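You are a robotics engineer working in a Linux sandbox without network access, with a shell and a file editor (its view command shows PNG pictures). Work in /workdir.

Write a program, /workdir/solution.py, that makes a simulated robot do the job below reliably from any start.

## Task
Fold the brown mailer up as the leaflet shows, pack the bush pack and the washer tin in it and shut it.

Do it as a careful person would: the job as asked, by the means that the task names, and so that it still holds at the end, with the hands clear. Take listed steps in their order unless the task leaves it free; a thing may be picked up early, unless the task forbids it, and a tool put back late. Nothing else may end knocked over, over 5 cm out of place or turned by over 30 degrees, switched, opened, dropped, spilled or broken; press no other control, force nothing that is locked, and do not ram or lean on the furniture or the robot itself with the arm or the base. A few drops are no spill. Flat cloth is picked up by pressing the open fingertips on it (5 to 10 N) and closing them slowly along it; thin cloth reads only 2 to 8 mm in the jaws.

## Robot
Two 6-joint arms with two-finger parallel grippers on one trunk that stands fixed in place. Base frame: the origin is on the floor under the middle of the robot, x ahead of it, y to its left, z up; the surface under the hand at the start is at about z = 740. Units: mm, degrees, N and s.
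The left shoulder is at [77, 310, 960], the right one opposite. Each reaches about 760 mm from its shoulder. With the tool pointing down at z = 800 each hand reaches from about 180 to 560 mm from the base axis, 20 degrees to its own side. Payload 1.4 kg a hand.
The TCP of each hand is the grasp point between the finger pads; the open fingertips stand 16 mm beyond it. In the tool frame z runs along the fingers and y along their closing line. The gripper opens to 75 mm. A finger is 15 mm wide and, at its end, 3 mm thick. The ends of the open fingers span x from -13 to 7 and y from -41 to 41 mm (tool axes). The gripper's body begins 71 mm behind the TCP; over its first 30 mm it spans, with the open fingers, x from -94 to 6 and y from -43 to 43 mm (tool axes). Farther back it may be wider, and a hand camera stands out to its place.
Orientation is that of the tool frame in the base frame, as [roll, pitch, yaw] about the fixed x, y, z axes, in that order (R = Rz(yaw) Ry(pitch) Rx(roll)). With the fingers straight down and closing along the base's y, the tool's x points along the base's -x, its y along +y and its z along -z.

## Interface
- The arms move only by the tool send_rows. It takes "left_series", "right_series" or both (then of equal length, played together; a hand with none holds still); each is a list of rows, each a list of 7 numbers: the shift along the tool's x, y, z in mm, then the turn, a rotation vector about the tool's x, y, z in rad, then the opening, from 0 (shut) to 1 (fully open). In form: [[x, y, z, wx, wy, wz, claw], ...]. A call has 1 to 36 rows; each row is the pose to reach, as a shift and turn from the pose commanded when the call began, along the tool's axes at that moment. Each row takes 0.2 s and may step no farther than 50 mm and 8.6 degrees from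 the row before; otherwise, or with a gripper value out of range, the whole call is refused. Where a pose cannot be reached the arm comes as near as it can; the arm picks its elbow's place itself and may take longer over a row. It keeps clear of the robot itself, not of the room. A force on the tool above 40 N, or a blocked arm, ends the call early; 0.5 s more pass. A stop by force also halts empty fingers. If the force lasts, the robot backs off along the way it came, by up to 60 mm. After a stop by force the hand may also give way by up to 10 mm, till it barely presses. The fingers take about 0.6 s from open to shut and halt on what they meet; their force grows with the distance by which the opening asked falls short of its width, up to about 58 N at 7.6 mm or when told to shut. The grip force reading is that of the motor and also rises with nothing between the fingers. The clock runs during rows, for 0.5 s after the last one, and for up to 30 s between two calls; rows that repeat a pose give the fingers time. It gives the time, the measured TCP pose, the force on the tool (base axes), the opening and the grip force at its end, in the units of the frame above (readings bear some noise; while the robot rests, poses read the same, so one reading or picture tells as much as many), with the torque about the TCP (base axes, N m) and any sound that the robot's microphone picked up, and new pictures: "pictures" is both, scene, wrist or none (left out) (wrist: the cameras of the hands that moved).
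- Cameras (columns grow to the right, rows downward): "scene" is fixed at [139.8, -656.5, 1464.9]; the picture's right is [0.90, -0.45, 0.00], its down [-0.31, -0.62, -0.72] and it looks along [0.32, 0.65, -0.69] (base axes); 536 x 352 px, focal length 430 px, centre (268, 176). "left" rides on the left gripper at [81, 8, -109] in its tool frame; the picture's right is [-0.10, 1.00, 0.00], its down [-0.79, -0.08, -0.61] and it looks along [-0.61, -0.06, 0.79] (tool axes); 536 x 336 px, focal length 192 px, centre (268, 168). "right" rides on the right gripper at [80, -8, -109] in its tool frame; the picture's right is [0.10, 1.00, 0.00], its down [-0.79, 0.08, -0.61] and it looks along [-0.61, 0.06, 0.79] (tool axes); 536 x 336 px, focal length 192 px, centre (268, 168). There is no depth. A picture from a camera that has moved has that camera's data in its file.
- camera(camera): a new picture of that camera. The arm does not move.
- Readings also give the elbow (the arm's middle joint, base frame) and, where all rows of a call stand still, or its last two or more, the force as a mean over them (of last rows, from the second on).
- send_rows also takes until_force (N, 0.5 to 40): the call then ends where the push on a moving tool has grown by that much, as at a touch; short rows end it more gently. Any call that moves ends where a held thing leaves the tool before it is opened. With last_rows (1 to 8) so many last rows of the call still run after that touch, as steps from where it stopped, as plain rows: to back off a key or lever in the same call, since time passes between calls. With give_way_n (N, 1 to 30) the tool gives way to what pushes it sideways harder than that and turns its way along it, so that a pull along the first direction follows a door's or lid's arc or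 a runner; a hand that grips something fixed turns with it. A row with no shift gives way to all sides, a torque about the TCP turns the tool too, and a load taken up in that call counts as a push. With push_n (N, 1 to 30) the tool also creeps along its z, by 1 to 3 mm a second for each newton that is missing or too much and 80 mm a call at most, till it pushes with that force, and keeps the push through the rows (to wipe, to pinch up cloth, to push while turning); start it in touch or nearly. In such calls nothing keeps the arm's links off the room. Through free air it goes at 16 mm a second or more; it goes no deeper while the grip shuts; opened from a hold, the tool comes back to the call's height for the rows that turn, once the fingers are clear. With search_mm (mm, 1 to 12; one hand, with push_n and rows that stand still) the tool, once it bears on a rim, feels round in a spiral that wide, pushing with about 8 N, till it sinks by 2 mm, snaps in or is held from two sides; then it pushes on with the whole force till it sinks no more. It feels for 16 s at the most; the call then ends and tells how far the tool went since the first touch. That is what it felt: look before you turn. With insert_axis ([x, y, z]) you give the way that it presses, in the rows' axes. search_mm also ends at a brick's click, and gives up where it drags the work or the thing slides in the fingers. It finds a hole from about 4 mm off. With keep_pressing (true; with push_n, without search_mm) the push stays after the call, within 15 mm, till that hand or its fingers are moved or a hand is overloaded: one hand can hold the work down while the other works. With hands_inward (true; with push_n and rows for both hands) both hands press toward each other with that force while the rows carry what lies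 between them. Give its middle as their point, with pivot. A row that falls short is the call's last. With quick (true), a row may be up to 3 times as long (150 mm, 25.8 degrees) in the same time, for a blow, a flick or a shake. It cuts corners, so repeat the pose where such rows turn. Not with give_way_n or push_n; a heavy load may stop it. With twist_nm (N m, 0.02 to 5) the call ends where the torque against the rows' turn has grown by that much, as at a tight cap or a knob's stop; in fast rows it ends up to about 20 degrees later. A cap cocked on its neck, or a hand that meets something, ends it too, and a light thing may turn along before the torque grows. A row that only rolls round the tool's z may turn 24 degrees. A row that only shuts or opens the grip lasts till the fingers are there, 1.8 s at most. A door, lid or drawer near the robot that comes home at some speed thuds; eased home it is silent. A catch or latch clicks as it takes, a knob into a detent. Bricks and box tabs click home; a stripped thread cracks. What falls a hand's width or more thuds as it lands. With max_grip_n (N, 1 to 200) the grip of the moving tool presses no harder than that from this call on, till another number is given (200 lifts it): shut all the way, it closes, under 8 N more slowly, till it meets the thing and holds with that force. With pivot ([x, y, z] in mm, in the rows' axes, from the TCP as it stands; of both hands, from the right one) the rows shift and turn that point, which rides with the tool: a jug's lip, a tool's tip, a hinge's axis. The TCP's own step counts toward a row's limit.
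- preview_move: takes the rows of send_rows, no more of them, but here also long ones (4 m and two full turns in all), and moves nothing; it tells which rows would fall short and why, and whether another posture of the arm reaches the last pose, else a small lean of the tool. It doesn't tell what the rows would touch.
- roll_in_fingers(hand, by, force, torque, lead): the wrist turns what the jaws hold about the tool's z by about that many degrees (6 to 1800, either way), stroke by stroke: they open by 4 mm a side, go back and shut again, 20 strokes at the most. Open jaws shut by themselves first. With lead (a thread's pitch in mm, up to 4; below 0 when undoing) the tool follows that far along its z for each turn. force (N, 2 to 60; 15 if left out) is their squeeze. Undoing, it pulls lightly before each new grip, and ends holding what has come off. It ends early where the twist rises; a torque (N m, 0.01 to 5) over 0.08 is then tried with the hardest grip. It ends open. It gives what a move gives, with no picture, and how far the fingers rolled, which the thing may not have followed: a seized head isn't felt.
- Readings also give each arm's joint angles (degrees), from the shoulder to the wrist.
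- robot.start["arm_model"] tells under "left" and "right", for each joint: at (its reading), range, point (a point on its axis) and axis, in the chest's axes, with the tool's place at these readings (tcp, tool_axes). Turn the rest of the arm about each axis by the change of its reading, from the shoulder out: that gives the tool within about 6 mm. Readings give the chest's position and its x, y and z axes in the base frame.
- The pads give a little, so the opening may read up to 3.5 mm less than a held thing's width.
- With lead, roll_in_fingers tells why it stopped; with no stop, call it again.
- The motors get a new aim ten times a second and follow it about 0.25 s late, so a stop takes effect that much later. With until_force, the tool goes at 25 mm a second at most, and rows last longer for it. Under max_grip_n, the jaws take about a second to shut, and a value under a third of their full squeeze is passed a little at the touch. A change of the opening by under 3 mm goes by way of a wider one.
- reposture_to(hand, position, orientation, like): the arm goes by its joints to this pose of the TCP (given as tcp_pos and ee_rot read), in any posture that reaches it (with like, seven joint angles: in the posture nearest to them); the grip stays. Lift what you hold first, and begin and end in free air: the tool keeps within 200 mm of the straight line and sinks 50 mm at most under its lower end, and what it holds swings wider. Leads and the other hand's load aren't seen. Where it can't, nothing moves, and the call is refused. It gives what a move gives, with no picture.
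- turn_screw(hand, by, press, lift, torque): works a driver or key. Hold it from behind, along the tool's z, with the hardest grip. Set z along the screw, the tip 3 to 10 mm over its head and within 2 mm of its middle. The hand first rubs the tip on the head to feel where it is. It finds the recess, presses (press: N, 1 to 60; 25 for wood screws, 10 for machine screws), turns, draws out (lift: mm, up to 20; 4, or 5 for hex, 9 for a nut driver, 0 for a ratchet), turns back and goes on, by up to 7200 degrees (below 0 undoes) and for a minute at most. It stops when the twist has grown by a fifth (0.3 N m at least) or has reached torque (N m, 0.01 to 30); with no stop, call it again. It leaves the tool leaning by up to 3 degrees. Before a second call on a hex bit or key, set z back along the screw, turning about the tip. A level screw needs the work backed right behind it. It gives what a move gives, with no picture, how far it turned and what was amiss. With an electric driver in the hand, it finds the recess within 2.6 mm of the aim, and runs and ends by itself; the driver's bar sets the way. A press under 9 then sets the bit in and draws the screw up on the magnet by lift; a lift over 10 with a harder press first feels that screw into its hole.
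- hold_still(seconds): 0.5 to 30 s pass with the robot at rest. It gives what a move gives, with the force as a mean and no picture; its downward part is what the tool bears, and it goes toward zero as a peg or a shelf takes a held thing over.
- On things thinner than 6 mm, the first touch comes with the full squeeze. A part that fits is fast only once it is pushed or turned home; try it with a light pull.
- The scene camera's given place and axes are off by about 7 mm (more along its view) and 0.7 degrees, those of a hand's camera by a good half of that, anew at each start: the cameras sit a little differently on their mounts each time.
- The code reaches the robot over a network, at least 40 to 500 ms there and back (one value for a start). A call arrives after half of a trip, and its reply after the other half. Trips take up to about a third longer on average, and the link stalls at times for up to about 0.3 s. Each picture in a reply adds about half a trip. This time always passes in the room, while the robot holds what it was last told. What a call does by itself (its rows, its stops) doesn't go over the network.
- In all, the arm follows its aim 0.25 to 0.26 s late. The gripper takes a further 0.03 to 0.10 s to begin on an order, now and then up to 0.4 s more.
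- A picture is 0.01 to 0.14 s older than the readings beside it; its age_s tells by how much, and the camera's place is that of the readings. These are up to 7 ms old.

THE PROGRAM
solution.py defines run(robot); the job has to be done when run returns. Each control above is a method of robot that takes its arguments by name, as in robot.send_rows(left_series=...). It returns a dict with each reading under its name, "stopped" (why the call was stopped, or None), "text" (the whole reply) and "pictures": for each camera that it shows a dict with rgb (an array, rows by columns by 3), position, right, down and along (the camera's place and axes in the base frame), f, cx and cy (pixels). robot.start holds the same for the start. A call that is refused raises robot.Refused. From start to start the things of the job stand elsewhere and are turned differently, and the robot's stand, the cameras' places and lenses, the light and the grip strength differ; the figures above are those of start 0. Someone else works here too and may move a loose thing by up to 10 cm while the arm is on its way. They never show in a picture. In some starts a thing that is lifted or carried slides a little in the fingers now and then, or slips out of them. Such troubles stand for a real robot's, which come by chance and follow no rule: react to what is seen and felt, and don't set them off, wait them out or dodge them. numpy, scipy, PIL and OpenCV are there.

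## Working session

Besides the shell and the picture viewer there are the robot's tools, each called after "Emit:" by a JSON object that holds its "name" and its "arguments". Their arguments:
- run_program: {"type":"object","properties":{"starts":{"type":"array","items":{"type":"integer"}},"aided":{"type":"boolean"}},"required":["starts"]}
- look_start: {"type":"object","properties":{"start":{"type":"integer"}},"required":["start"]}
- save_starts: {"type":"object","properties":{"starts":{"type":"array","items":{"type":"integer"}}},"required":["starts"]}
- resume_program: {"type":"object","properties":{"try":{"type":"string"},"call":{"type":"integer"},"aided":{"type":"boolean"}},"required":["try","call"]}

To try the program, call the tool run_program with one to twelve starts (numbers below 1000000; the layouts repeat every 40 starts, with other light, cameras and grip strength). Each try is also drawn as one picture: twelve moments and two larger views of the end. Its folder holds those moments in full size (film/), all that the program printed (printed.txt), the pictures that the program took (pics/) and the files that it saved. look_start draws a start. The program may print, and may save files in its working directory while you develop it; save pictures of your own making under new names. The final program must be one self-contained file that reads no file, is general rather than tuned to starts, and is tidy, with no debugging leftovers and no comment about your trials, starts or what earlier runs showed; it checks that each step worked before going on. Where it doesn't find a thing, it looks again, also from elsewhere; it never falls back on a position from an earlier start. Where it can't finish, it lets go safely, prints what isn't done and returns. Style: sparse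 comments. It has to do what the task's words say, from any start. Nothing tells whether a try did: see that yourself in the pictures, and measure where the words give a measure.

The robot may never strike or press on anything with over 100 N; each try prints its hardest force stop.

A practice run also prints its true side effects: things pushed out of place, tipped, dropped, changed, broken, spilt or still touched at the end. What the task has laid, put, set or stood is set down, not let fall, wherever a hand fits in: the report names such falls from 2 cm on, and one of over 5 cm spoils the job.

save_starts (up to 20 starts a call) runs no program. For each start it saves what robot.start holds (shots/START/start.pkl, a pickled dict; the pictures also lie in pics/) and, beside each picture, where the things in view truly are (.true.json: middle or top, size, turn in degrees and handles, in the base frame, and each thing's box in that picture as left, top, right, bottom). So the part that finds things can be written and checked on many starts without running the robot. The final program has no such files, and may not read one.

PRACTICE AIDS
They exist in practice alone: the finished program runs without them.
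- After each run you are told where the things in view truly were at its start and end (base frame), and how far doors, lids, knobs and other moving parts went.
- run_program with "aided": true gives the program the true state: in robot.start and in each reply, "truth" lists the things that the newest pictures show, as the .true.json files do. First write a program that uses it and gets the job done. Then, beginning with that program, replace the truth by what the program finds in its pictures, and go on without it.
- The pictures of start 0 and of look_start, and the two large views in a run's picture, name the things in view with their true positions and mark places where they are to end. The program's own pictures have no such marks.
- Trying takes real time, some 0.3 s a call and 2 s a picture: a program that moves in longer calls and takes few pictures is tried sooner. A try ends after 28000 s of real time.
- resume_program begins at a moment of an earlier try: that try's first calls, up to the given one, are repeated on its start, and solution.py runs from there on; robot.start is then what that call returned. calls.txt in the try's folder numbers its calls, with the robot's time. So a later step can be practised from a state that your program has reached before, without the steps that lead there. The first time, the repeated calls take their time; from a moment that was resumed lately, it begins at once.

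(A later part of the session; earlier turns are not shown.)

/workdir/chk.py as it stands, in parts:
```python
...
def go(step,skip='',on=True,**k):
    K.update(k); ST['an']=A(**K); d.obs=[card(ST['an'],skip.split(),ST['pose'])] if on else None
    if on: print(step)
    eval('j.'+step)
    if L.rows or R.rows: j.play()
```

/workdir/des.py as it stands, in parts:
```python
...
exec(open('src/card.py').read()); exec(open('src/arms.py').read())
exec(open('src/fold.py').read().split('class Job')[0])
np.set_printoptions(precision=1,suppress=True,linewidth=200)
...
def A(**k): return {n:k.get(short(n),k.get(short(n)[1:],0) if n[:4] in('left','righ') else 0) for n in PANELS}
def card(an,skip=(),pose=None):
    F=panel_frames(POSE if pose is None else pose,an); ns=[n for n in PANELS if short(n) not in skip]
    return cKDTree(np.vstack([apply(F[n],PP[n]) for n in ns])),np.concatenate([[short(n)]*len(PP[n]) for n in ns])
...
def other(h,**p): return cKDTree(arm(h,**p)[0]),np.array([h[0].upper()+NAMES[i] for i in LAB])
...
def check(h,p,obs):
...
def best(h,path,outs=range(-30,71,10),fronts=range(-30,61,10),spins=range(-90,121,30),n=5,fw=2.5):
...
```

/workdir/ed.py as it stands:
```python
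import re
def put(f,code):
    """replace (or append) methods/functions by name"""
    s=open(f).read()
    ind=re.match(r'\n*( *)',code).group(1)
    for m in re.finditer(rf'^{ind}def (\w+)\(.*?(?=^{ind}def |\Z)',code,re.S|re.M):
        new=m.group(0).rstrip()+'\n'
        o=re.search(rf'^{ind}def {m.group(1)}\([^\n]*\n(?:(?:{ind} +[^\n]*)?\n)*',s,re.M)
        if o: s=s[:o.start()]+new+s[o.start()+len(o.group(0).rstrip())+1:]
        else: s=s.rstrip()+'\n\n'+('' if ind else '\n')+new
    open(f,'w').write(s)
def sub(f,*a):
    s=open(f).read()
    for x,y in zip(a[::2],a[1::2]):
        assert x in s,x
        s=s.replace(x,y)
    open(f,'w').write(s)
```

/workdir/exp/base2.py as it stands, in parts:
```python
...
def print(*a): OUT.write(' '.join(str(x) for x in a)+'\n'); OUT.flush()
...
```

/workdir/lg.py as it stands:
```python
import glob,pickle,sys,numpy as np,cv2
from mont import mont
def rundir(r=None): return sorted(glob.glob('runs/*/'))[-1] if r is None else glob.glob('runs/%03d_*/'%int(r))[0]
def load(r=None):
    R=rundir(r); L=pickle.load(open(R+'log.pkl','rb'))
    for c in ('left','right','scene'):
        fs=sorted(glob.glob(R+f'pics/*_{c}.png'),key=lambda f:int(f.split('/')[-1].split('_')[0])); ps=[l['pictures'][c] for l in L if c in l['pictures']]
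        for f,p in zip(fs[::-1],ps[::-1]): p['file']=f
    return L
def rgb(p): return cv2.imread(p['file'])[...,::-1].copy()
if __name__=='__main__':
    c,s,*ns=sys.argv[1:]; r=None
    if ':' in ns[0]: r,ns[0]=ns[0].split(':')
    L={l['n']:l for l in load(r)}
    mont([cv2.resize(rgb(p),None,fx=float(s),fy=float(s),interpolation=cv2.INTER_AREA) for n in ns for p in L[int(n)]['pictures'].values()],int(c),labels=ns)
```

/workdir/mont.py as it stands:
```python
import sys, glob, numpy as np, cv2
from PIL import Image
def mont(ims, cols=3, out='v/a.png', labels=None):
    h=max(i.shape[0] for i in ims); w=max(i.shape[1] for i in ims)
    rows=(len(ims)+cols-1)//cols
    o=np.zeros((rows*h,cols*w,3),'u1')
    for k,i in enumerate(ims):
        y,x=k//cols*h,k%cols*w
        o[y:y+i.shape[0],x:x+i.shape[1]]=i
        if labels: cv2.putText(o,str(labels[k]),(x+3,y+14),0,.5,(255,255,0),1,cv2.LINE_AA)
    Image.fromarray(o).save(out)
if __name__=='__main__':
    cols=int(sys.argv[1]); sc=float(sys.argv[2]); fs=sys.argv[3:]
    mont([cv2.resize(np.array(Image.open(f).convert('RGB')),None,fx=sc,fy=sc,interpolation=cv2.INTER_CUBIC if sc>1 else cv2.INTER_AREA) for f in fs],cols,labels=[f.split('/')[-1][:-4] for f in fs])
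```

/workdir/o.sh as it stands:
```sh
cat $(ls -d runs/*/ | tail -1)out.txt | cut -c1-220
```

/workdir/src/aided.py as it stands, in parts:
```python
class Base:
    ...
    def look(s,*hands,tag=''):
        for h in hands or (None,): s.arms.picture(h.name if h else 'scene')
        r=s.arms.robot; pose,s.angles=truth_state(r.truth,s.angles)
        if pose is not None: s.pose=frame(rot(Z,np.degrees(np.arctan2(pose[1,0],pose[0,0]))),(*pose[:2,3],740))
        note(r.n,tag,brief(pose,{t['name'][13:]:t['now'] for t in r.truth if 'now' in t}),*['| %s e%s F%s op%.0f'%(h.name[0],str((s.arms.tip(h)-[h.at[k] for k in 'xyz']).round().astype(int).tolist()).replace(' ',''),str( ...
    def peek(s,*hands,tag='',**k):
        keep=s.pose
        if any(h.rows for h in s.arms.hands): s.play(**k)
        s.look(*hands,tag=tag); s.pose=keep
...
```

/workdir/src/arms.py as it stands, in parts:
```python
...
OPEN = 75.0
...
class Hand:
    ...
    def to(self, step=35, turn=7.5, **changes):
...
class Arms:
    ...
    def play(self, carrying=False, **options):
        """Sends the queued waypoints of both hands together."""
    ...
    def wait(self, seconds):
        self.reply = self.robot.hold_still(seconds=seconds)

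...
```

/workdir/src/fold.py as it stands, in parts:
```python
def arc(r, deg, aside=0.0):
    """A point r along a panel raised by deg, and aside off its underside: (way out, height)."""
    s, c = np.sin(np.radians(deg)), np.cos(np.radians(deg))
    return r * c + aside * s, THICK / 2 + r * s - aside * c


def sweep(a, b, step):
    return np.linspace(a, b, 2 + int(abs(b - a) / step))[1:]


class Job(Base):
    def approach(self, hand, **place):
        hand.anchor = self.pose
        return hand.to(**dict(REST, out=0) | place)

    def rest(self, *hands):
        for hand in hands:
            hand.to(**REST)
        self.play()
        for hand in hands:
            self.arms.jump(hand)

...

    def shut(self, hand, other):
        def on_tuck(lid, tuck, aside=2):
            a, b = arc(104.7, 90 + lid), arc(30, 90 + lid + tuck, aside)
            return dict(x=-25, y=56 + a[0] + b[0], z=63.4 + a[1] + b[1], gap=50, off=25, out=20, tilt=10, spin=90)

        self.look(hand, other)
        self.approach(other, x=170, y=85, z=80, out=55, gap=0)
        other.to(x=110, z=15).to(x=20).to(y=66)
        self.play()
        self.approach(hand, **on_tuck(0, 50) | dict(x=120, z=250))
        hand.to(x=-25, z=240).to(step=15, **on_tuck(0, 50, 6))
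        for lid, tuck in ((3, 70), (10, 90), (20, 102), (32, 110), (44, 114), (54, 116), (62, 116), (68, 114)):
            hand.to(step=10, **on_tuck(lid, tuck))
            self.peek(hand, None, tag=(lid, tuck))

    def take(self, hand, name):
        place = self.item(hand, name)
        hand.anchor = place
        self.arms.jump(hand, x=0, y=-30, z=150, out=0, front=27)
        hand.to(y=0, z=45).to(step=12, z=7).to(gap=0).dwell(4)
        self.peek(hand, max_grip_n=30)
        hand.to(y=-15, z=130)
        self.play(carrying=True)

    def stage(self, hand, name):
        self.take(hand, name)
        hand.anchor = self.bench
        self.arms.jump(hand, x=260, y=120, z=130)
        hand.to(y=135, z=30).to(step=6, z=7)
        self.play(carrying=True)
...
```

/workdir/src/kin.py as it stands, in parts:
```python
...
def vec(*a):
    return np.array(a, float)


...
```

Emit:
{"name": "resume_program", "arguments": {"try": "036_start19", "call": 246, "aided": true}}

```text
start 19: the program ran to its end; ended at 546 s after 67 calls; force stops 0; side effects: mailer lid is still touched; mailer flap is still touched; picture: runs/037_start19/film.png
truly, at the start (base frame, mm): brown mailer middle [364.0, 47.0, 741.0], turned -93.0 degrees; bush pack middle [583.0, 243.0, 750.0], turned -69.0 degrees; brown mailer inside top [368.0, 47.0, 743.0], turned -93.0 degrees; washer tin middle [488.0, -148.0, 749.0], turned -103.0 degrees; sealing sleeve middle [369.0, 570.0, 749.0], turned -90.0 degrees; blanking slide middle [441.0, 615.0, 799.0], turned -90.0 degrees; sealing sleeve middle [373.0, 510.0, 749.0], turned -90.0 degrees; sealing sleeve middle [373.0, 630.0, 749.0], turned -90.0 degrees; test nipple middle [442.0, 530.0, 766.0], turned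 -90.0 degrees; blanking slide middle [489.0, 615.0, 799.0], turned -90.0 degrees; test nipple middle [490.0, 530.0, 766.0], turned -90.0 degrees; nipple holder middle [490.0, 530.0, 750.0], turned -90.0 degrees; slide holder middle [490.0, 615.0, 755.0], turned -90.0 degrees; blanking slide middle [537.0, 615.0, 799.0], turned -90.0 degrees; test nipple middle [538.0, 530.0, 766.0], turned -90.0 degrees; clamp bar middle [330.0, 860.0, 746.0], turned -90.0 degrees
truly, at the end (base frame, mm): brown mailer middle [385.0, 14.0, 741.0], turned -85.0 degrees; bush pack middle [385.0, 42.0, 753.0], turned 6.0 degrees; brown mailer inside top [389.0, 14.0, 743.0], turned -85.0 degrees; washer tin middle [392.0, -24.0, 752.0], turned -100.0 degrees; brown mailer tuck flap middle [356.0, 11.0, 833.0], turned to 125.8 degrees (shut 90.0, open 0.0); brown mailer lid middle [398.0, 15.0, 834.0], turned to 61.2 degrees (shut 90.0, open 0.0); brown mailer back wall middle [441.0, 19.0, 774.0], turned to 86.7 degrees (shut 90.0, open 0.0); brown mailer left lid wing middle [379.0, 90.0, 814.0], turned to 89.8 degrees (shut 90.0, open 0.0); brown mailer left wall top middle [378.0, 98.0, 807.0], turned to 79.9 degrees (shut 90.0, open 0.0); brown mailer left inner wall middle [378.0, 95.0, 776.0], turned to 99.3 degrees (shut 90.0, open 0.0); brown mailer front wall middle [331.0, 9.0, 774.0], turned to 89.1 degrees (shut 90.0, open 0.0); brown mailer left outer wall middle [377.0, 102.0, 774.0], turned to 89.6 degrees (shut 90.0, open 0.0); brown mailer left front ear middle [347.0, 96.0, 773.0], turned to 89.5 degrees (shut 90.0, open 0.0); brown mailer right lid wing middle [392.0, -62.0, 814.0], turned to 92.4 degrees (shut 90.0, open 0.0); brown mailer right wall top middle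 [393.0, -71.0, 807.0], turned to 79.1 degrees (shut 90.0, open 0.0); brown mailer right inner wall middle [392.0, -67.0, 776.0], turned to 100.2 degrees (shut 90.0, open 0.0)
truly, parts that move: brown mailer left inner wall turns from 90 (shut) to 0 (open) degrees: 0 at the start, 0 to 111.3 on the way, 99.3 at the end; brown mailer left wall top turns from 90 (shut) to 0 (open) degrees: 0 at the start, -0.8 to 83 on the way, 79.9 at the end; brown mailer left outer wall turns from 90 (shut) to 0 (open) degrees: -0 at the start, -0.6 to 90.4 on the way, 89.6 at the end; brown mailer left front ear turns from 90 (shut) to 0 (open) degrees: -0 at the start, -3.6 to 161.4 on the way, 89.5 at the end; brown mailer left back ear turns from 90 (shut) to 0 (open) degrees: 0 at the start, -16.2 to 141.2 on the way, 89.4 at the end; brown mailer front wall turns from 90 (shut) to 0 (open) degrees: 0 at the start, 0 to 137.5 on the way, 89.1 at the end; brown mailer left lid wing turns from 90 (shut) to 0 (open) degrees: 0 at the start, 0 to 151.9 on the way, 89.8 at the end; brown mailer right inner wall turns from 90 (shut) to 0 (open) degrees: 0 at the start, 0 to 108.6 on the way, 100.2 at the end
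```

```bash
cd /workdir && sh o.sh | sed -E 's/ [rl](fe|be|O|T|I)[0-9]+//g'
```

```text
== pinch_lid(R)
247  (386.6 13.6 -0.1 y-87.6 t0) rW93 | r e[0,0,0] F[0,0,1] op74
249  (385.7 13.4 0.1 y-87.6 t0) F88 B84 Lid4 rW93 | r e[1,1,1] F[0,3,3] op2
   snap 250 t 463.0
== fold_wing(L)
252 46 (383.3 12.9 -0.0 y-86.4 t0) Lid4 rW93 lW38 | l e[2,4,-1] F[2,5,-4] op0
254 91 (383.3 12.6 0.1 y-86.4 t0) B84 Lid4 rW93 lW86 | l e[2,2,-1] F[2,2,2] op0
256 137 (383.4 12.7 0.1 y-86.5 t0) B84 Lid4 rW93 lW129 | l e[2,0,-1] F[4,-2,2] op0
258 top (383.8 12.6 0.0 y-86.8 t0) B84 Lid4 rW93 lW152 | l e[2,-2,-1] F[2,-4,3] op0
261  (384.0 12.5 -0.0 y-86.9 t0) B84 Lid4 rW93 lW90 | l e[1,-2,-1] F[-1,-1,-2] op0
   snap 262 t 483.0
== rest(L)
   snap 265 t 487.5
== pinch_front(L)
266  (384.1 12.6 0.0 y-87.0 t0) F88 B84 Lid4 rW93 lW90 | l e[-1,0,1] F[0,-3,0] op75
268  (384.3 12.6 0.1 y-87.0 t0) F89 B84 Lid4 rW93 lW90 | l e[0,-1,0] F[1,-4,1] op2
   snap 269 t 494.6
== fold_tuck(R)
271 4 (384.6 12.3 0.2 y-87.3 t0) F89 B84 Lid5 Tk4 rW93 lW90 | r e[1,-2,-2] F[1,0,0] op2
273 30 (384.8 12.3 0.2 y-87.3 t0) F89 B84 Lid3 Tk31 rW93 lW90 | r e[0,-3,-2] F[0,4,1] op2
275 56 (386.1 13.5 0.2 y-86.8 t0) F89 B84 Tk61 rW93 lW90 | r e[-1,-3,-2] F[0,-1,3] op2
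278  (387.1 14.1 0.1 y-86.5 t0) F89 B83 Tk83 rW93 lW90 | r e[-1,-2,-1] F[1,-1,3] op2
   snap 282 t 519.3
== let_go(L)
   snap 285 t 526.0
== shut(R,L)
287  (387.0 14.0 -0.1 y-86.7 t0) Tk48 rW93 lW90 | r e[0,0,0] F[0,-3,-1] op75 | l e[-1,0,0] F[0,-1,-1] op75
291 (3, 70) (382.2 13.1 0.0 y-84.3 t0) F89 B84 Lid9 Tk68 rW92 lW90 | r e[-1,3,2] F[-3,6,4] op50
294 (10, 90) (382.3 13.0 -0.0 y-84.2 t0) F89 B85 Lid14 Tk90 rW92 lW90 | r e[0,3,3] F[-3,4,5] op50
297 (20, 102) (382.3 13.1 0.0 y-84.1 t0) F89 B86 Lid25 Tk103 rW92 lW90 | r e[1,-1,2] F[-2,2,6] op50
300 (32, 110) (382.4 13.1 -0.0 y-84.3 t0) F89 B86 Lid38 Tk106 rW92 lW90 | r e[3,-6,0] F[-1,1,4] op50
303 (44, 114) (385.0 13.7 0.0 y-85.0 t0) F89 B86 Lid38 Tk113 rW92 lW90 | r e[1,-1,0] F[-2,2,4] op50
306 (54, 116) (385.0 13.6 0.1 y-85.0 t0) F89 B87 Lid46 Tk118 rW92 lW90 | r e[-1,2,3] F[-1,2,4] op50
309 (62, 116) (385.0 13.7 0.0 y-85.0 t0) F89 B87 Lid53 Tk122 rW92 lW90 | r e[-2,5,6] F[1,-1,6] op50
312 (68, 114) (385.0 13.7 -0.0 y-84.9 t0) F89 B87 Lid61 Tk126 rW92 lW90 | r e[-2,7,6] F[1,0,8] op50
   snap 313 t 546.3
```

```bash
cd /workdir && python3 - <<'E'
from lg import *
L={l['n']:l for l in load()}
ims=[]
for n in (291,303,312):
    ims.append(rgb(L[n]['pictures']['right']))
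for n in (291,303,312):
    im=rgb(L[n+1]['pictures']['scene']) if 'scene' in L[n+1]['pictures'] else rgb(L[n]['pictures']['scene'])
    ims.append(im)
E
python3 lg.py 3 0.8 290 302 311 291 303 312
```

```text
Traceback (most recent call last):
  File "<stdin>", line 5, in <module>
KeyError: 'right'
```

View /workdir/v/a.png

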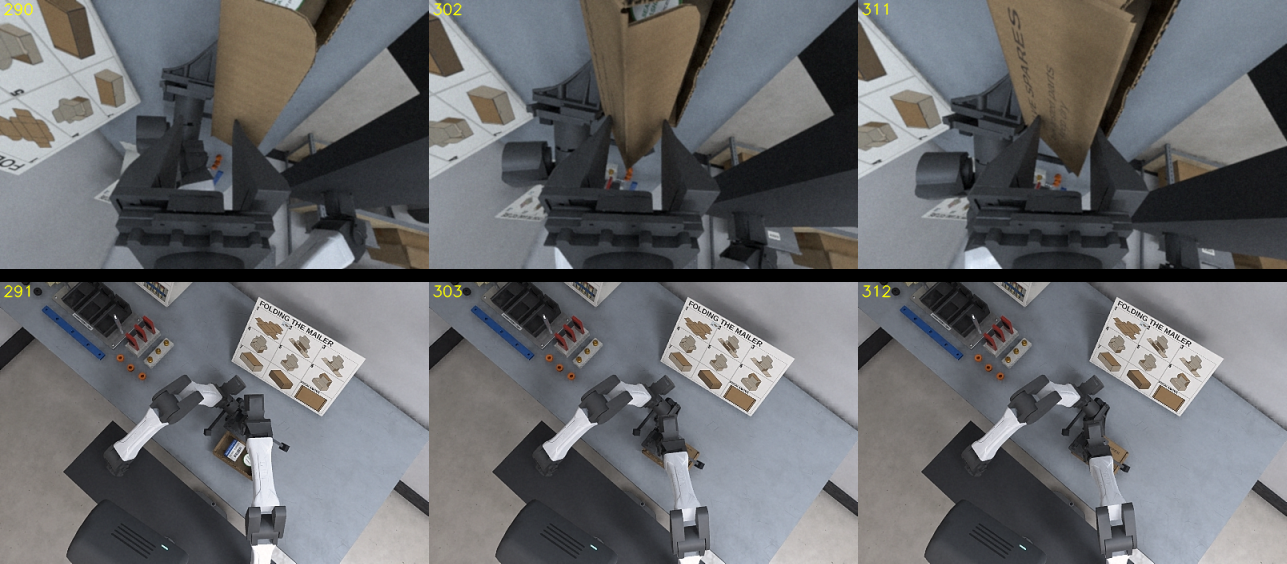

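```bash
cd /workdir && python3 - <<'E'
from ed import *
put('src/fold.py','''
    def shut(self, hand, other):
        def on_tuck(lid, tuck, aside=2):
            a, b = arc(104.7, 90 + lid), arc(30, 90 + lid + tuck, aside)
            return dict(x=0, y=56 + a[0] + b[0], z=63.4 + a[1] + b[1], gap=50, off=25, out=24, tilt=10, spin=90)

        self.look(hand, other)
        self.approach(other, x=170, y=95, z=80, out=58, spin=15, gap=0)
        other.to(x=110, z=18).to(x=10).to(y=68)
        self.play()
        self.approach(hand, **on_tuck(0, 50) | dict(x=140, z=235))
        hand.to(x=0, z=225).to(step=15, **on_tuck(0, 50, 6))
        for lid, tuck in ((3, 70), (10, 90), (20, 102), (32, 108), (44, 110), (54, 108), (62, 106), (70, 102)):
            hand.to(step=10, press=4 + lid / 20, **on_tuck(lid, tuck))
            if lid > 30: self.peek(hand, tag=(lid, tuck))
        hand.at.update(y=hand.at['y'] + 49, z=hand.at['z'] + 9, off=-25)
        hand.to(z=78, y=0).to(gap=OPEN, off=-OPEN / 2, z=75, y=-8, step=6)
        self.peek(hand)
        hand.to(step=4, y=-20, z=65, press=10)
        self.peek(hand)
        self.arms.wait(12)
        hand.to(step=4, z=80, press=0).to(z=150)
        self.peek(hand)
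        other.to(y=85).to(x=120).to(x=180, z=100)
        self.rest(hand, other)
        self.look()
        self.arms.wait(30)
        self.look()
''')
E
cat > t.py <<'E'
from chk import *
go('rest(R)',on=False,F=88,B=84,fe=90,be=90,O=90,T=80,I=100,W=92,Lid=3,Tk=48); go('shut(R,L)','Tk')
E
python3 t.py; python3 mk.py 37:285 'shut(R,L)'
```

```text
shut(R,L)
   7 rows 14 l:fin-/B 0@13 | l:rack+/B 1@13
   25 rows 15 l:plate/Lid 5@0
runs/037_start19
```

Emit:
{"name": "resume_program", "arguments": {"try": "037_start19", "call": 285, "aided": true}}

```text
start 19: the program ran to its end; ended at 597 s after 27 calls; force stops 0; side effects: none; picture: runs/038_start19/film.png
truly, at the start (base frame, mm): brown mailer middle [364.0, 47.0, 741.0], turned -93.0 degrees; bush pack middle [583.0, 243.0, 750.0], turned -69.0 degrees; brown mailer inside top [368.0, 47.0, 743.0], turned -93.0 degrees; washer tin middle [488.0, -148.0, 749.0], turned -103.0 degrees; sealing sleeve middle [369.0, 570.0, 749.0], turned -90.0 degrees; blanking slide middle [441.0, 615.0, 799.0], turned -90.0 degrees; sealing sleeve middle [373.0, 510.0, 749.0], turned -90.0 degrees; sealing sleeve middle [373.0, 630.0, 749.0], turned -90.0 degrees; test nipple middle [442.0, 530.0, 766.0], turned -90.0 degrees; blanking slide middle [489.0, 615.0, 799.0], turned -90.0 degrees; test nipple middle [490.0, 530.0, 766.0], turned -90.0 degrees; nipple holder middle [490.0, 530.0, 750.0], turned -90.0 degrees; slide holder middle [490.0, 615.0, 755.0], turned -90.0 degrees; blanking slide middle [537.0, 615.0, 799.0], turned -90.0 degrees; test nipple middle [538.0, 530.0, 766.0], turned -90.0 degrees; clamp bar middle [330.0, 860.0, 746.0], turned -90.0 degrees
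truly, at the end (base frame, mm): brown mailer middle [386.0, 14.0, 741.0], turned -81.0 degrees; bush pack middle [384.0, 43.0, 753.0], turned 10.0 degrees; brown mailer inside top [390.0, 15.0, 743.0], turned -81.0 degrees; washer tin middle [396.0, -23.0, 752.0], turned -96.0 degrees; brown mailer left wall top middle [373.0, 98.0, 807.0], turned to 79.8 degrees (shut 90.0, open 0.0); brown mailer left lid wing middle [371.0, 90.0, 817.0], turned to 89.8 degrees (shut 90.0, open 0.0); brown mailer right wall top middle [399.0, -70.0, 807.0], turned to 79.0 degrees (shut 90.0, open 0.0); brown mailer right lid wing middle [395.0, -61.0, 817.0], turned to 92.5 degrees (shut 90.0, open 0.0); brown mailer left outer wall middle [372.0, 102.0, 774.0], turned to 89.7 degrees (shut 90.0, open 0.0); brown mailer right outer wall middle [400.0, -73.0, 774.0], turned to 89.7 degrees (shut 90.0, open 0.0); sealing sleeve middle [373.0, 510.0, 749.0], turned -90.0 degrees; brown mailer right inner wall middle [399.0, -66.0, 776.0], turned to 100.2 degrees (shut 90.0, open 0.0); brown mailer right back ear middle [429.0, -65.0, 772.0], turned to 89.5 degrees (shut 90.0, open 0.0); brown mailer tuck flap middle [326.0, 5.0, 862.0], turned to 44.8 degrees (shut 90.0, open 0.0); test nipple middle [442.0, 530.0, 766.0], turned -90.0 degrees; brown mailer lid middle [396.0, 16.0, 837.0], turned to 54.6 degrees (shut 90.0, open 0.0)
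truly, parts that move: brown mailer left lid wing turns from 90 (shut) to 0 (open) degrees: 0 at the start, 0 to 151.9 on the way, 89.8 at the end; brown mailer right lid wing turns from 90 (shut) to 0 (open) degrees: 92.6 at the start, 92.5 to 92.6 on the way, 92.5 at the end; brown mailer left wall top turns from 90 (shut) to 0 (open) degrees: 80 at the start, 79.8 to 80 on the way, 79.8 at the end; brown mailer right wall top turns from 90 (shut) to 0 (open) degrees: 79.1 at the start, 79 to 79.1 on the way, 79 at the end; brown mailer left outer wall turns from 90 (shut) to 0 (open) degrees: 89.6 at the start, 89.6 to 89.7 on the way, 89.7 at the end; brown mailer right outer wall turns from 90 (shut) to 0 (open) degrees: 89.6 at the start, 89.6 to 89.7 on the way, 89.7 at the end; brown mailer left inner wall turns from 90 (shut) to 0 (open) degrees: 99.2 at the start, 99.2 to 99.4 on the way, 99.4 at the end; brown mailer right inner wall turns from 90 (shut) to 0 (open) degrees: 100.2 at the start, 100.2 to 100.2 on the way, 100.2 at the end
```

```bash
cd /workdir && sh o.sh | sed -E 's/ [rl](fe|be|O|T|I)[0-9]+//g'
```

```text
== shut(R,L)
287  (387.0 14.0 -0.1 y-86.7 t0) Tk48 rW93 lW90 | r e[0,0,-1] F[-1,-2,0] op75 | l e[-1,0,0] F[1,-1,0] op75
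290 (32, 108) (384.8 13.2 0.0 y-81.5 t0) F89 B84 Lid55 Tk79 rW92 lW90 | r e[8,-15,-8] F[-2,3,3] op50
292 (44, 110) (384.8 13.2 0.0 y-81.4 t0) F89 B84 Lid67 Tk74 rW92 lW90 | r e[8,-15,-9] F[-2,3,1] op50
294 (54, 108) (384.7 13.2 0.0 y-81.5 t0) F89 B84 Lid75 Tk68 rW92 lW90 | r e[9,-13,-7] F[-3,1,2] op50
296 (62, 106) (384.8 13.2 0.0 y-81.5 t0) F89 B84 Lid81 Tk64 rW92 lW90 | r e[9,-12,-7] F[1,-1,3] op50
298 (70, 102) (384.8 13.3 0.0 y-81.5 t0) F89 B85 Lid88 Tk50 rW92 lW90 | r e[9,-11,-3] F[2,-1,17] op50
300  (386.1 13.5 -0.0 y-80.9 t0) F89 B86 Lid90 Tk34 rW92 lW90 | r e[7,0,-3] F[1,2,10] op75
302  (386.1 13.5 -0.0 y-80.9 t0) F89 B87 Lid88 Tk40 rW92 lW90 | r e[8,9,4] F[5,0,23] op75
305  (385.9 14.3 0.0 y-81.0 t0) F90 B90 Lid55 Tk45 rW92 lW90 | r e[0,2,-1] F[0,1,-3] op75
309  (386.0 14.2 -0.1 y-81.0 t0) Lid55 Tk45 rW92 lW90
311  (386.0 14.2 -0.1 y-81.0 t0) Lid55 Tk45 rW92 lW90
   snap 312 t 596.5
```

```bash
cd /workdir && python3 - <<'E'
from ed import *
put('src/fold.py','''
    def shut(self, hand, other):
        def on_tuck(lid, tuck, aside=2, force=4.5):
            a, b, push = arc(104.7, 90 + lid), arc(42, 90 + lid + tuck, aside), arc(force, 90 + lid)
            return dict(x=0, y=58 + a[0] + b[0], z=63.4 + a[1] + b[1], gap=56, off=28, out=24, tilt=10, spin=90,
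                        fy=-push[0], press=push[1] - 1.4)

        self.look(hand, other)
        self.approach(other, x=170, y=95, z=80, out=55, front=-14, spin=-8, gap=0)
        other.to(x=110, z=25).to(x=5).to(y=68)
        self.peek(other)
        self.approach(hand, **on_tuck(0, 50, 2, 0) | dict(x=140, z=235))
        hand.to(x=0, z=225).to(step=15, **on_tuck(-3, 50, 6, 0))
        for lid, tuck in ((-3, 70), (0, 90), (5, 110), (20, 114), (32, 114), (44, 114), (54, 114), (62, 114), (68, 113)):
            hand.to(step=10, **on_tuck(lid, tuck))
            if lid in (5,32,54,68): self.peek(hand, tag=(lid, tuck))
        hand.at.update(y=hand.at['y'] + 55, z=hand.at['z'] + 10, off=-28)
        hand.to(gap=OPEN, off=-OPEN / 2, tilt=-8, z=80, y=8, fy=0, press=5, step=6, turn=3)
        self.peek(hand)
        hand.to(step=4, y=-10, z=66, press=10)
        self.peek(hand)
        self.arms.wait(12)
        hand.to(step=4, z=80, press=0).to(z=150)
        self.peek(hand)
        other.to(y=85).to(x=120).to(x=180, z=100)
        self.rest(hand, other)
        self.look()
        self.arms.wait(30)
        self.look()
''')
E
python3 t.py; python3 mk.py 37:285 'shut(R,L)'
```

```text
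shut(R,L)
   7 rows 15 l:[0, 77, 36, 88, 37, -11] 0@6
   24 rows 15 l:[-1, 71, 43, 87, 38, -13] 0@7
runs/037_start19
288 (30, '', '') (9, 'plate') (1, 'left', [-5.0, 75.0, 41.0, 87.0, 37.0, -8.0])
305 (30, '', '') (9, 'plate') (1, 'left', [-6.0, 70.0, 47.0, 87.0, 38.0, -10.0])
```

Emit:
{"name": "resume_program", "arguments": {"try": "037_start19", "call": 285, "aided": true}}

```text
start 19: the program ran to its end; ended at 597 s after 26 calls; force stops 0; side effects: none; picture: runs/039_start19/film.png
truly, at the start (base frame, mm): brown mailer middle [364.0, 47.0, 741.0], turned -93.0 degrees; bush pack middle [583.0, 243.0, 750.0], turned -69.0 degrees; brown mailer inside top [368.0, 47.0, 743.0], turned -93.0 degrees; washer tin middle [488.0, -148.0, 749.0], turned -103.0 degrees; sealing sleeve middle [369.0, 570.0, 749.0], turned -90.0 degrees; blanking slide middle [441.0, 615.0, 799.0], turned -90.0 degrees; sealing sleeve middle [373.0, 510.0, 749.0], turned -90.0 degrees; sealing sleeve middle [373.0, 630.0, 749.0], turned -90.0 degrees; test nipple middle [442.0, 530.0, 766.0], turned -90.0 degrees; blanking slide middle [489.0, 615.0, 799.0], turned -90.0 degrees; test nipple middle [490.0, 530.0, 766.0], turned -90.0 degrees; nipple holder middle [490.0, 530.0, 750.0], turned -90.0 degrees; slide holder middle [490.0, 615.0, 755.0], turned -90.0 degrees; blanking slide middle [537.0, 615.0, 799.0], turned -90.0 degrees; test nipple middle [538.0, 530.0, 766.0], turned -90.0 degrees; clamp bar middle [330.0, 860.0, 746.0], turned -90.0 degrees
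truly, at the end (base frame, mm): brown mailer middle [330.0, -10.0, 741.0], turned -85.0 degrees; bush pack middle [330.0, 18.0, 753.0], turned 6.0 degrees; brown mailer inside top [334.0, -10.0, 743.0], turned -85.0 degrees; washer tin middle [339.0, -49.0, 752.0], turned -100.0 degrees; brown mailer right lid wing middle [364.0, -84.0, 858.0], turned to 92.2 degrees (shut 90.0, open 0.0); brown mailer right wall top middle [338.0, -95.0, 807.0], turned to 79.0 degrees (shut 90.0, open 0.0); brown mailer left lid wing middle [349.0, 69.0, 858.0], turned to 89.6 degrees (shut 90.0, open 0.0); brown mailer right outer wall middle [339.0, -99.0, 774.0], turned to 89.7 degrees (shut 90.0, open 0.0); brown mailer right inner wall middle [338.0, -91.0, 776.0], turned to 100.2 degrees (shut 90.0, open 0.0); brown mailer right back ear middle [368.0, -92.0, 772.0], turned to 89.5 degrees (shut 90.0, open 0.0); brown mailer right front ear middle [308.0, -98.0, 773.0], turned to 89.5 degrees (shut 90.0, open 0.0); brown mailer tuck flap middle [355.0, -8.0, 928.0], turned to 51.2 degrees (shut 90.0, open 0.0); brown mailer left wall top middle [322.0, 74.0, 807.0], turned to 79.9 degrees (shut 90.0, open 0.0); sealing sleeve middle [373.0, 510.0, 749.0], turned -90.0 degrees; brown mailer lid middle [380.0, -6.0, 859.0], turned to 1.5 degrees (shut 90.0, open 0.0); brown mailer left outer wall middle [322.0, 78.0, 774.0], turned to 89.7 degrees (shut 90.0, open 0.0)
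truly, parts that move: brown mailer left lid wing turns from 90 (shut) to 0 (open) degrees: 89.9 at the start, 89.6 to 89.9 on the way, 89.6 at the end; brown mailer right lid wing turns from 90 (shut) to 0 (open) degrees: 92.6 at the start, 92.2 to 92.6 on the way, 92.2 at the end; brown mailer right wall top turns from 90 (shut) to 0 (open) degrees: 79.1 at the start, 79 to 79.1 on the way, 79 at the end; brown mailer left wall top turns from 90 (shut) to 0 (open) degrees: 79.9 at the start, 79.9 to 79.9 on the way, 79.9 at the end; brown mailer right outer wall turns from 90 (shut) to 0 (open) degrees: 89.6 at the start, 89.6 to 89.7 on the way, 89.7 at the end; brown mailer left outer wall turns from 90 (shut) to 0 (open) degrees: 89.6 at the start, 89.6 to 89.7 on the way, 89.7 at the end; brown mailer right inner wall turns from 90 (shut) to 0 (open) degrees: 100.2 at the start, 100.2 to 100.2 on the way, 100.2 at the end; brown mailer left inner wall turns from 90 (shut) to 0 (open) degrees: 99.3 at the start, 99.3 to 99.4 on the way, 99.4 at the end
```

```bash
cd /workdir && sh o.sh | sed -E 's/ [rl](fe|be|O|T|I)[0-9]+//g'
```

```text
== shut(R,L)
287  (387.0 14.0 -0.1 y-86.7 t0) Tk48 rW93 lW90 | r e[0,0,-1] F[-1,-2,0] op75 | l e[-1,0,0] F[1,-1,0] op75
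289  (387.1 14.0 -0.0 y-86.7 t0) F89 B83 Lid2 lW90 | l e[1,0,-2] F[-1,7,-2] op0
291 (5, 110) (387.3 14.0 0.0 y-86.6 t0) B83 Lid5 Tk48 rW93 lW90 | r e[4,2,-6] F[-4,6,2] op56
293 (32, 114) (387.2 14.0 0.0 y-86.5 t0) B89 Lid11 Tk50 rW92 lW90 | r e[3,13,-2] F[-1,4,2] op56
295 (54, 114) (387.0 14.1 -0.0 y-86.6 t0) F89 B91 Lid14 Tk75 rW92 lW90 | r e[-3,24,7] F[0,2,4] op56
297 (68, 113) (386.9 14.1 1.3 y-86.7 t1) F89 B91 Lid14 Tk96 rW92 lW90 | r e[-3,37,17] F[3,-3,21] op57
299  (387.0 14.1 0.0 y-86.7 t0) F89 B91 Tk92 rW92 lW90 | r e[0,38,14] F[3,1,22] op75
301  (387.0 14.2 0.1 y-86.6 t0) F89 B91 Lid5 Tk92 rW92 lW90 | r e[0,51,21] F[4,2,36] op75
304  (335.6 -0.7 0.0 y-77.4 t0) F89 B91 Lid3 Tk52 rW92 lW90 | r e[2,5,-1] F[0,1,-1] op75
308  (329.9 -10.4 -0.1 y-84.8 t0) Lid2 Tk51 rW92 lW90
310  (329.9 -10.4 -0.1 y-84.8 t0) Lid2 Tk51 rW92 lW90
   snap 311 t 597.1
```

```bash
cd /workdir && python3 - <<'E'
from ed import *
sub('src/fold.py',"arc(42, 90 + lid + tuck, aside)","arc(38, 90 + lid + tuck, aside)","y=58 + a[0] + b[0]","y=np.interp(lid, (0, 60), (hinge, 57)) + a[0] + b[0]",
"        self.approach(other, x=170, y=95, z=80, out=55, front=-14, spin=-8, gap=0)","""        hinge = 54 + arc(65, self.angles['back wall'])[0]
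        lean = self.angles['back wall'] + self.angles['lid'] - 90
        self.approach(other, x=170, y=95, z=80, out=55, front=-7, spin=-8, gap=0)""",
".to(x=5).to(y=68)",".to(x=5).to(y=66)","on_tuck(-3, 50, 6, 0)","on_tuck(lean, 50, 6, 0)","((-3, 70),","((lean, 70),")
E
python3 t.py; python3 mk.py 37:285 'shut(R,L)'
```

```text
shut(R,L)
   7 rows 14 l:fin+/B 4@13 | l:rack-/lbe 6@13
runs/037_start19
```

Emit:
{"name": "resume_program", "arguments": {"try": "037_start19", "call": 285, "aided": true}}

```text
start 19: the program ran to its end; ended at 599 s after 27 calls; force stops 0; side effects: none; picture: runs/040_start19/film.png
truly, at the start (base frame, mm): brown mailer middle [364.0, 47.0, 741.0], turned -93.0 degrees; bush pack middle [583.0, 243.0, 750.0], turned -69.0 degrees; brown mailer inside top [368.0, 47.0, 743.0], turned -93.0 degrees; washer tin middle [488.0, -148.0, 749.0], turned -103.0 degrees; sealing sleeve middle [369.0, 570.0, 749.0], turned -90.0 degrees; blanking slide middle [441.0, 615.0, 799.0], turned -90.0 degrees; sealing sleeve middle [373.0, 510.0, 749.0], turned -90.0 degrees; sealing sleeve middle [373.0, 630.0, 749.0], turned -90.0 degrees; test nipple middle [442.0, 530.0, 766.0], turned -90.0 degrees; blanking slide middle [489.0, 615.0, 799.0], turned -90.0 degrees; test nipple middle [490.0, 530.0, 766.0], turned -90.0 degrees; nipple holder middle [490.0, 530.0, 750.0], turned -90.0 degrees; slide holder middle [490.0, 615.0, 755.0], turned -90.0 degrees; blanking slide middle [537.0, 615.0, 799.0], turned -90.0 degrees; test nipple middle [538.0, 530.0, 766.0], turned -90.0 degrees; clamp bar middle [330.0, 860.0, 746.0], turned -90.0 degrees
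truly, at the end (base frame, mm): brown mailer middle [338.0, -20.0, 741.0], turned -90.0 degrees; bush pack middle [342.0, 9.0, 753.0], turned 0.0 degrees; brown mailer inside top [342.0, -20.0, 743.0], turned -90.0 degrees; washer tin middle [344.0, -58.0, 752.0], turned -105.0 degrees; brown mailer right lid wing middle [362.0, -96.0, 856.0], turned to 92.2 degrees (shut 90.0, open 0.0); brown mailer right wall top middle [338.0, -105.0, 807.0], turned to 78.9 degrees (shut 90.0, open 0.0); brown mailer right outer wall middle [338.0, -109.0, 774.0], turned to 89.7 degrees (shut 90.0, open 0.0); brown mailer right back ear middle [368.0, -105.0, 772.0], turned to 89.5 degrees (shut 90.0, open 0.0); brown mailer right inner wall middle [338.0, -102.0, 776.0], turned to 100.3 degrees (shut 90.0, open 0.0); brown mailer tuck flap middle [354.0, -20.0, 922.0], turned to 60.1 degrees (shut 90.0, open 0.0); brown mailer left lid wing middle [362.0, 57.0, 856.0], turned to 89.6 degrees (shut 90.0, open 0.0); brown mailer lid middle [386.0, -20.0, 859.0], turned to 4.9 degrees (shut 90.0, open 0.0); sealing sleeve middle [373.0, 510.0, 749.0], turned -90.0 degrees; brown mailer left wall top middle [339.0, 65.0, 807.0], turned to 79.5 degrees (shut 90.0, open 0.0); brown mailer left outer wall middle [339.0, 68.0, 774.0], turned to 89.7 degrees (shut 90.0, open 0.0); test nipple middle [442.0, 530.0, 766.0], turned -90.0 degrees
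truly, parts that move: brown mailer left lid wing turns from 90 (shut) to 0 (open) degrees: 89.9 at the start, 89.6 to 89.9 on the way, 89.6 at the end; brown mailer right lid wing turns from 90 (shut) to 0 (open) degrees: 92.6 at the start, 92.2 to 92.6 on the way, 92.2 at the end; brown mailer right wall top turns from 90 (shut) to 0 (open) degrees: 79.1 at the start, 78.9 to 79.1 on the way, 78.9 at the end; brown mailer left wall top turns from 90 (shut) to 0 (open) degrees: 79.9 at the start, 79.5 to 79.9 on the way, 79.5 at the end; brown mailer right outer wall turns from 90 (shut) to 0 (open) degrees: 89.6 at the start, 89.6 to 89.7 on the way, 89.7 at the end; brown mailer left outer wall turns from 90 (shut) to 0 (open) degrees: 89.6 at the start, 89.6 to 89.7 on the way, 89.7 at the end; brown mailer right inner wall turns from 90 (shut) to 0 (open) degrees: 100.2 at the start, 100.2 to 100.3 on the way, 100.3 at the end; brown mailer left inner wall turns from 90 (shut) to 0 (open) degrees: 99.3 at the start, 99.3 to 99.7 on the way, 99.7 at the end
```

```bash
cd /workdir && sh o.sh | sed -E 's/ [rl](fe|be|O|T|I)[0-9]+//g'
```

```text
== shut(R,L)
287  (387.0 14.0 -0.1 y-86.7 t0) Tk48 rW93 lW90 | r e[0,0,-1] F[-1,-2,0] op75 | l e[-1,0,0] F[1,-1,0] op75
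289  (387.1 14.0 -0.0 y-86.7 t0) F89 B83 lW90 | l e[1,0,0] F[-1,6,-2] op0
291 (5, 110) (387.1 14.0 -0.0 y-86.6 t0) F89 B83 Lid20 Tk114 rW92 lW90 | r e[4,-4,-3] F[-3,3,9] op56
293 (32, 114) (387.1 14.0 -0.0 y-86.6 t0) B84 Lid18 Tk113 rW92 lW90 | r e[2,11,-1] F[-2,4,2] op57
295 (54, 114) (387.0 14.1 -0.0 y-86.7 t0) F89 B88 Lid17 Tk108 rW92 lW90 | r e[-2,25,6] F[0,3,5] op57
  ! 296 stopped in row 4 (right hand): the held thing left the tool; the commanded pose is now the measured one
298 (68, 113) (386.7 14.5 1.2 y-86.6 t1) F89 B90 Lid16 Tk94 rW92 lW90 | r e[-5,34,14] F[3,-3,18] op56
300  (387.0 14.5 -0.0 y-86.6 t0) F89 B90 Tk93 rW92 lW90 | r e[-2,40,14] F[3,0,24] op73
302  (386.4 14.4 0.2 y-86.3 t0) F89 B90 Lid5 Tk93 rW92 lW90 | r e[-2,53,21] F[4,3,36] op73
305  (335.0 -0.1 -0.0 y-82.9 t0) F89 B91 Lid8 Tk62 rW92 lW90 | r e[1,-1,-5] F[0,0,-2] op72
309  (338.6 -20.1 -0.0 y-90.1 t0) B91 Lid5 Tk60 rW92 lW90
311  (338.6 -20.1 -0.0 y-90.1 t0) B91 Lid5 Tk60 rW92 lW90
   snap 312 t 598.6
```

```bash
cd /workdir && cat > t.py <<'E'
from des import *
B=dict(F=88,B=84,fe=90,be=90,O=90,T=80,I=100,W=92)
obs=[card(A(**B,Lid=l,Tk=110)) for l in (0,20,40,60,90)]
def on_tuck(lid, tuck, aside=2):
    a, b = arc(104.7, 90 + lid), arc(38, 90 + lid + tuck, aside)
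    return dict(x=0, y=58 + a[0] + b[0], z=63.4 + a[1] + b[1], gap=56, off=28, out=24, tilt=10, spin=90)
obs+=[other('right',**on_tuck(l,110)) for l in (5,40,68)]
print(check('left',dict(x=5,y=66,z=25,out=55,front=-7,spin=-8,gap=0),obs))
for x in (10,35): best('left',[(dict(x=x,y=66,z=25,gap=0),obs)],outs=range(35,76,8),fronts=range(-28,8,7),spins=range(-30,136,15))
E
python3 t.py
```

```text
(27, [(3, 'tip+/B'), (4, 'fin+/B'), (6, 'rack-/lbe')], array([19., 62., 79., 24., 36., 32.]))
(59, -21, 15) (16, 5, [(10, 'fin-/B'), (16, 'plate/Lid')])
(59, -14, 0) (15, 19, [(7, 'fin-/B'), (15, 'rack+/Lid')])
(51, -14, 0) (14, 18, [(7, 'fin-/B'), (14, 'rack+/Lid')])
(67, -21, 15) (14, 4, [(10, 'fin-/B'), (14, 'plate/table')])
(43, -14, 0) (13, 16, [(7, 'fin-/B'), (13, 'rack+/Lid')])
(51, -21, 0) (20, 5, [(11, 'fin-/B'), (20, 'plate/table')])
(59, -21, 15) (19, 6, [(10, 'fin-/B'), (19, 'rack+/Lid')])
(59, -21, 45) (18, 11, [(9, 'fin-/B'), (18, 'plate/lW')])
(59, -21, 30) (18, 8, [(9, 'fin-/B'), (18, 'rack+/lW')])
(59, -14, 0) (17, 19, [(7, 'fin-/B'), (17, 'rack+/Lid')])
```

```bash
cd /workdir && python3 lg.py 3 0.9 291 293 295
```

```text
(no output)
```

View /workdir/v/a.png

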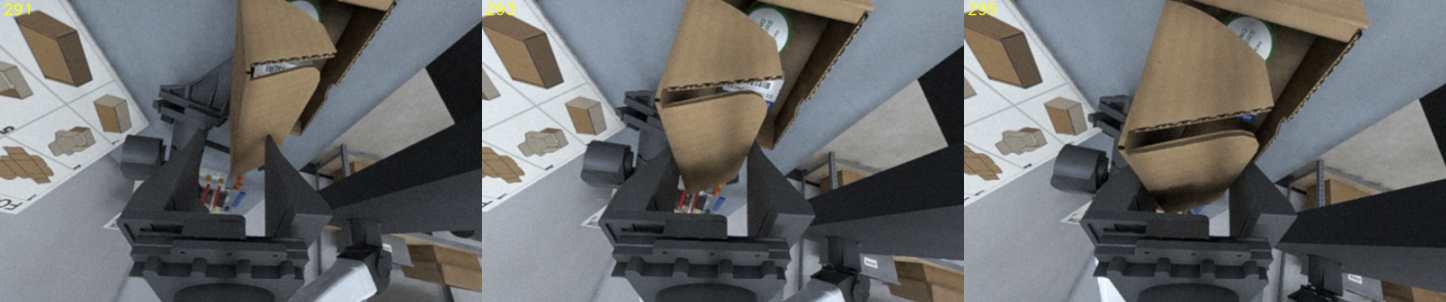

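```bash
cd /workdir && python3 - <<'E'
from ed import *
put('src/fold.py','''
    def shut(self, hand, other):
        def astride(lid, tuck, tilt, gap=42, aside=2, front=4.5, rear=2.5):
            along, down = way_of(90 + lid), way_of(90 + lid + tuck)
            r = 38 if gap > 42 else np.linalg.solve(np.c_[-down, -along], 39 * way_of(tilt))[0]
            y, z = vec(np.interp(lid, (10, 60), (hinge, 57)), 66.2) + 104.7 * along + r * down + aside * way_of(lid + tuck)
            force = front * way_of(lid + tuck) + rear * way_of(lid)
            return dict(x=0, y=y, z=z, gap=gap, off=gap / 2, out=24, tilt=tilt, spin=90, fy=-force[0], press=force[1],
                        bear=0.5)

        self.look(hand, other)
        hinge = 54 + arc(65, self.angles['back wall'])[0]
        lean = self.angles['back wall'] + self.angles['lid'] - 90
        self.approach(other, x=170, y=95, z=80, out=56, front=-13, gap=0)
        other.to(x=110, z=25).to(x=15).to(y=hinge + 4)
        self.peek(other)
        self.approach(hand, **astride(0, 50, 8, 62, 2, 0, 0) | dict(x=140, z=235))
        hand.to(x=0, z=225).to(step=15, **astride(lean, 50, 8, 62, 6, 0, 0))
        for lid, tuck in ((lean, 70), (lean + 6, 90), (12, 108)):
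            hand.to(step=10, **astride(lid, tuck, 8, 62, rear=0))
        self.peek(hand)
        for lid, tilt in ((18, 8), (30, 12), (42, 18), (54, 26), (62, 30), (68, 34)):
            hand.to(step=10, **astride(lid, 112, tilt))
            self.peek(hand, tag=lid)
        y, z = vec(hand.at['y'], hand.at['z']) + 42 * way_of(34)
        hand.at.update(y=y, z=z, off=-21, bear=-0.5)
        hand.to(gap=OPEN, off=-OPEN / 2, tilt=10, z=z - 6, y=y - 2, fy=0, press=4, bear=1, step=6, turn=4)
        self.peek(hand)
        hand.to(step=4, y=-18, z=66, press=10)
        self.peek(hand)
        self.arms.wait(12)
        hand.to(step=4, z=80, press=0).to(z=150)
        self.peek(hand)
        other.to(y=85).to(x=120).to(x=180, z=100)
        self.rest(hand, other)
        self.look()
        self.arms.wait(30)
        self.look()
''')
sub('src/fold.py','def sweep(','''def way_of(deg):
    return vec(np.cos(np.radians(deg)), np.sin(np.radians(deg)))


def sweep(''')
E
python3 mk.py 37:285 'shut(R,L)'
```

```text
runs/037_start19
288 (30, '', '') (18, 'plate') (1, 'left', [-4.0, 73.0, 44.0, 87.0, 36.0, -15.0])
311 (30, '', '') (18, 'plate') (1, 'left', [-6.0, 68.0, 49.0, 87.0, 36.0, -17.0])
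```

Emit:
{"name": "resume_program", "arguments": {"try": "037_start19", "call": 285, "aided": true}}

```text
start 19: the program ran to its end; ended at 599 s after 32 calls; force stops 0; side effects: none; picture: runs/041_start19/film.png
truly, at the start (base frame, mm): brown mailer middle [364.0, 47.0, 741.0], turned -93.0 degrees; bush pack middle [583.0, 243.0, 750.0], turned -69.0 degrees; brown mailer inside top [368.0, 47.0, 743.0], turned -93.0 degrees; washer tin middle [488.0, -148.0, 749.0], turned -103.0 degrees; sealing sleeve middle [369.0, 570.0, 749.0], turned -90.0 degrees; blanking slide middle [441.0, 615.0, 799.0], turned -90.0 degrees; sealing sleeve middle [373.0, 510.0, 749.0], turned -90.0 degrees; sealing sleeve middle [373.0, 630.0, 749.0], turned -90.0 degrees; test nipple middle [442.0, 530.0, 766.0], turned -90.0 degrees; blanking slide middle [489.0, 615.0, 799.0], turned -90.0 degrees; test nipple middle [490.0, 530.0, 766.0], turned -90.0 degrees; nipple holder middle [490.0, 530.0, 750.0], turned -90.0 degrees; slide holder middle [490.0, 615.0, 755.0], turned -90.0 degrees; blanking slide middle [537.0, 615.0, 799.0], turned -90.0 degrees; test nipple middle [538.0, 530.0, 766.0], turned -90.0 degrees; clamp bar middle [330.0, 860.0, 746.0], turned -90.0 degrees
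truly, at the end (base frame, mm): brown mailer middle [380.0, 11.0, 741.0], turned -89.0 degrees; washer tin middle [385.0, -27.0, 752.0], turned -104.0 degrees; brown mailer right wall top middle [382.0, -74.0, 807.0], turned to 79.0 degrees (shut 90.0, open 0.0); brown mailer left wall top middle [379.0, 96.0, 807.0], turned to 79.9 degrees (shut 90.0, open 0.0); brown mailer right outer wall middle [382.0, -78.0, 774.0], turned to 89.7 degrees (shut 90.0, open 0.0); brown mailer right front ear middle [351.0, -75.0, 773.0], turned to 89.5 degrees (shut 90.0, open 0.0); brown mailer right inner wall middle [382.0, -71.0, 776.0], turned to 100.2 degrees (shut 90.0, open 0.0); brown mailer right lid wing middle [385.0, -65.0, 780.0], turned to 92.5 degrees (shut 90.0, open 0.0); brown mailer left outer wall middle [378.0, 99.0, 774.0], turned to 89.6 degrees (shut 90.0, open 0.0); sealing sleeve middle [373.0, 510.0, 749.0], turned -90.0 degrees; brown mailer right back ear middle [412.0, -74.0, 773.0], turned to 89.5 degrees (shut 90.0, open 0.0); brown mailer left inner wall middle [379.0, 92.0, 776.0], turned to 99.4 degrees (shut 90.0, open 0.0); brown mailer left lid wing middle [382.0, 88.0, 780.0], turned to 89.9 degrees (shut 90.0, open 0.0); brown mailer left back ear middle [409.0, 97.0, 773.0], turned to 89.5 degrees (shut 90.0, open 0.0); test nipple middle [442.0, 530.0, 766.0], turned -90.0 degrees; test nipple middle [490.0, 530.0, 766.0], turned -90.0 degrees
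truly, parts that move: brown mailer left lid wing turns from 90 (shut) to 0 (open) degrees: 89.9 at the start, 89.9 to 89.9 on the way, 89.9 at the end; brown mailer right lid wing turns from 90 (shut) to 0 (open) degrees: 92.6 at the start, 92.5 to 92.6 on the way, 92.5 at the end; brown mailer right wall top turns from 90 (shut) to 0 (open) degrees: 79.1 at the start, 79 to 79.1 on the way, 79 at the end; brown mailer left wall top turns from 90 (shut) to 0 (open) degrees: 79.9 at the start, 79.9 to 79.9 on the way, 79.9 at the end; brown mailer right outer wall turns from 90 (shut) to 0 (open) degrees: 89.6 at the start, 89.6 to 89.7 on the way, 89.7 at the end; brown mailer left outer wall turns from 90 (shut) to 0 (open) degrees: 89.6 at the start, 89.6 to 89.6 on the way, 89.6 at the end; brown mailer right inner wall turns from 90 (shut) to 0 (open) degrees: 100.2 at the start, 100.2 to 100.2 on the way, 100.2 at the end; brown mailer left inner wall turns from 90 (shut) to 0 (open) degrees: 99.3 at the start, 99.3 to 99.4 on the way, 99.4 at the end
```

```bash
cd /workdir && sh o.sh | sed -E 's/ [rl](fe|be|O|T|I)[0-9]+//g'
```

```text
== shut(R,L)
287  (387.0 14.0 -0.1 y-86.7 t0) Tk48 rW93 lW90 | r e[0,0,-1] F[-1,-2,0] op75 | l e[-1,0,0] F[1,-1,0] op75
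289  (387.1 14.0 -0.0 y-86.7 t0) F89 B83 Lid2 lW90 | l e[1,0,-2] F[-1,7,-3] op0
291  (387.3 14.0 0.0 y-86.6 t0) F89 B84 Lid28 Tk114 rW93 lW90 | r e[5,0,-1] F[-1,1,8] op62
293 18 (387.3 14.0 -0.0 y-86.6 t0) B84 Lid24 Tk117 rW92 lW90 | r e[4,-1,-4] F[0,3,5] op42
295 30 (387.2 14.0 0.1 y-86.6 t0) B85 Lid31 Tk121 rW92 lW90 | r e[3,6,-2] F[-1,3,3] op42
297 42 (387.2 14.1 -0.0 y-86.6 t0) F89 B86 Lid40 Tk122 rW92 lW90 | r e[2,8,1] F[-2,3,5] op42
299 54 (387.2 14.0 0.0 y-86.6 t0) F89 B86 Lid52 Tk121 rW92 lW90 | r e[2,8,3] F[0,3,2] op42
301 62 (387.2 14.0 0.1 y-86.6 t0) F89 B86 Lid59 Tk120 rW92 lW90 | r e[2,8,5] F[-1,-1,5] op42
303 68 (387.2 14.2 -0.0 y-86.6 t0) F89 B86 Lid66 Tk120 rW92 lW90 | r e[1,7,5] F[1,-2,5] op42
305  (385.7 13.9 0.0 y-87.3 t0) F89 B87 Lid73 Tk100 rW92 lW90 | r e[1,6,0] F[2,-2,2] op75
307  (380.0 10.9 0.1 y-89.0 t0) F89 B89 Lid93 Tk86 rW92 lW90 | r e[7,-3,-3] F[3,-3,20] op74
310  (380.1 11.0 0.0 y-88.9 t0) F89 B89 Lid93 Tk86 lW90 | r e[1,1,-2] F[0,0,-2] op74
314  (380.0 10.9 -0.0 y-88.9 t0) rW92 lW90
316  (380.0 10.9 -0.0 y-88.9 t0) rW92 lW90
   snap 317 t 599.2
```

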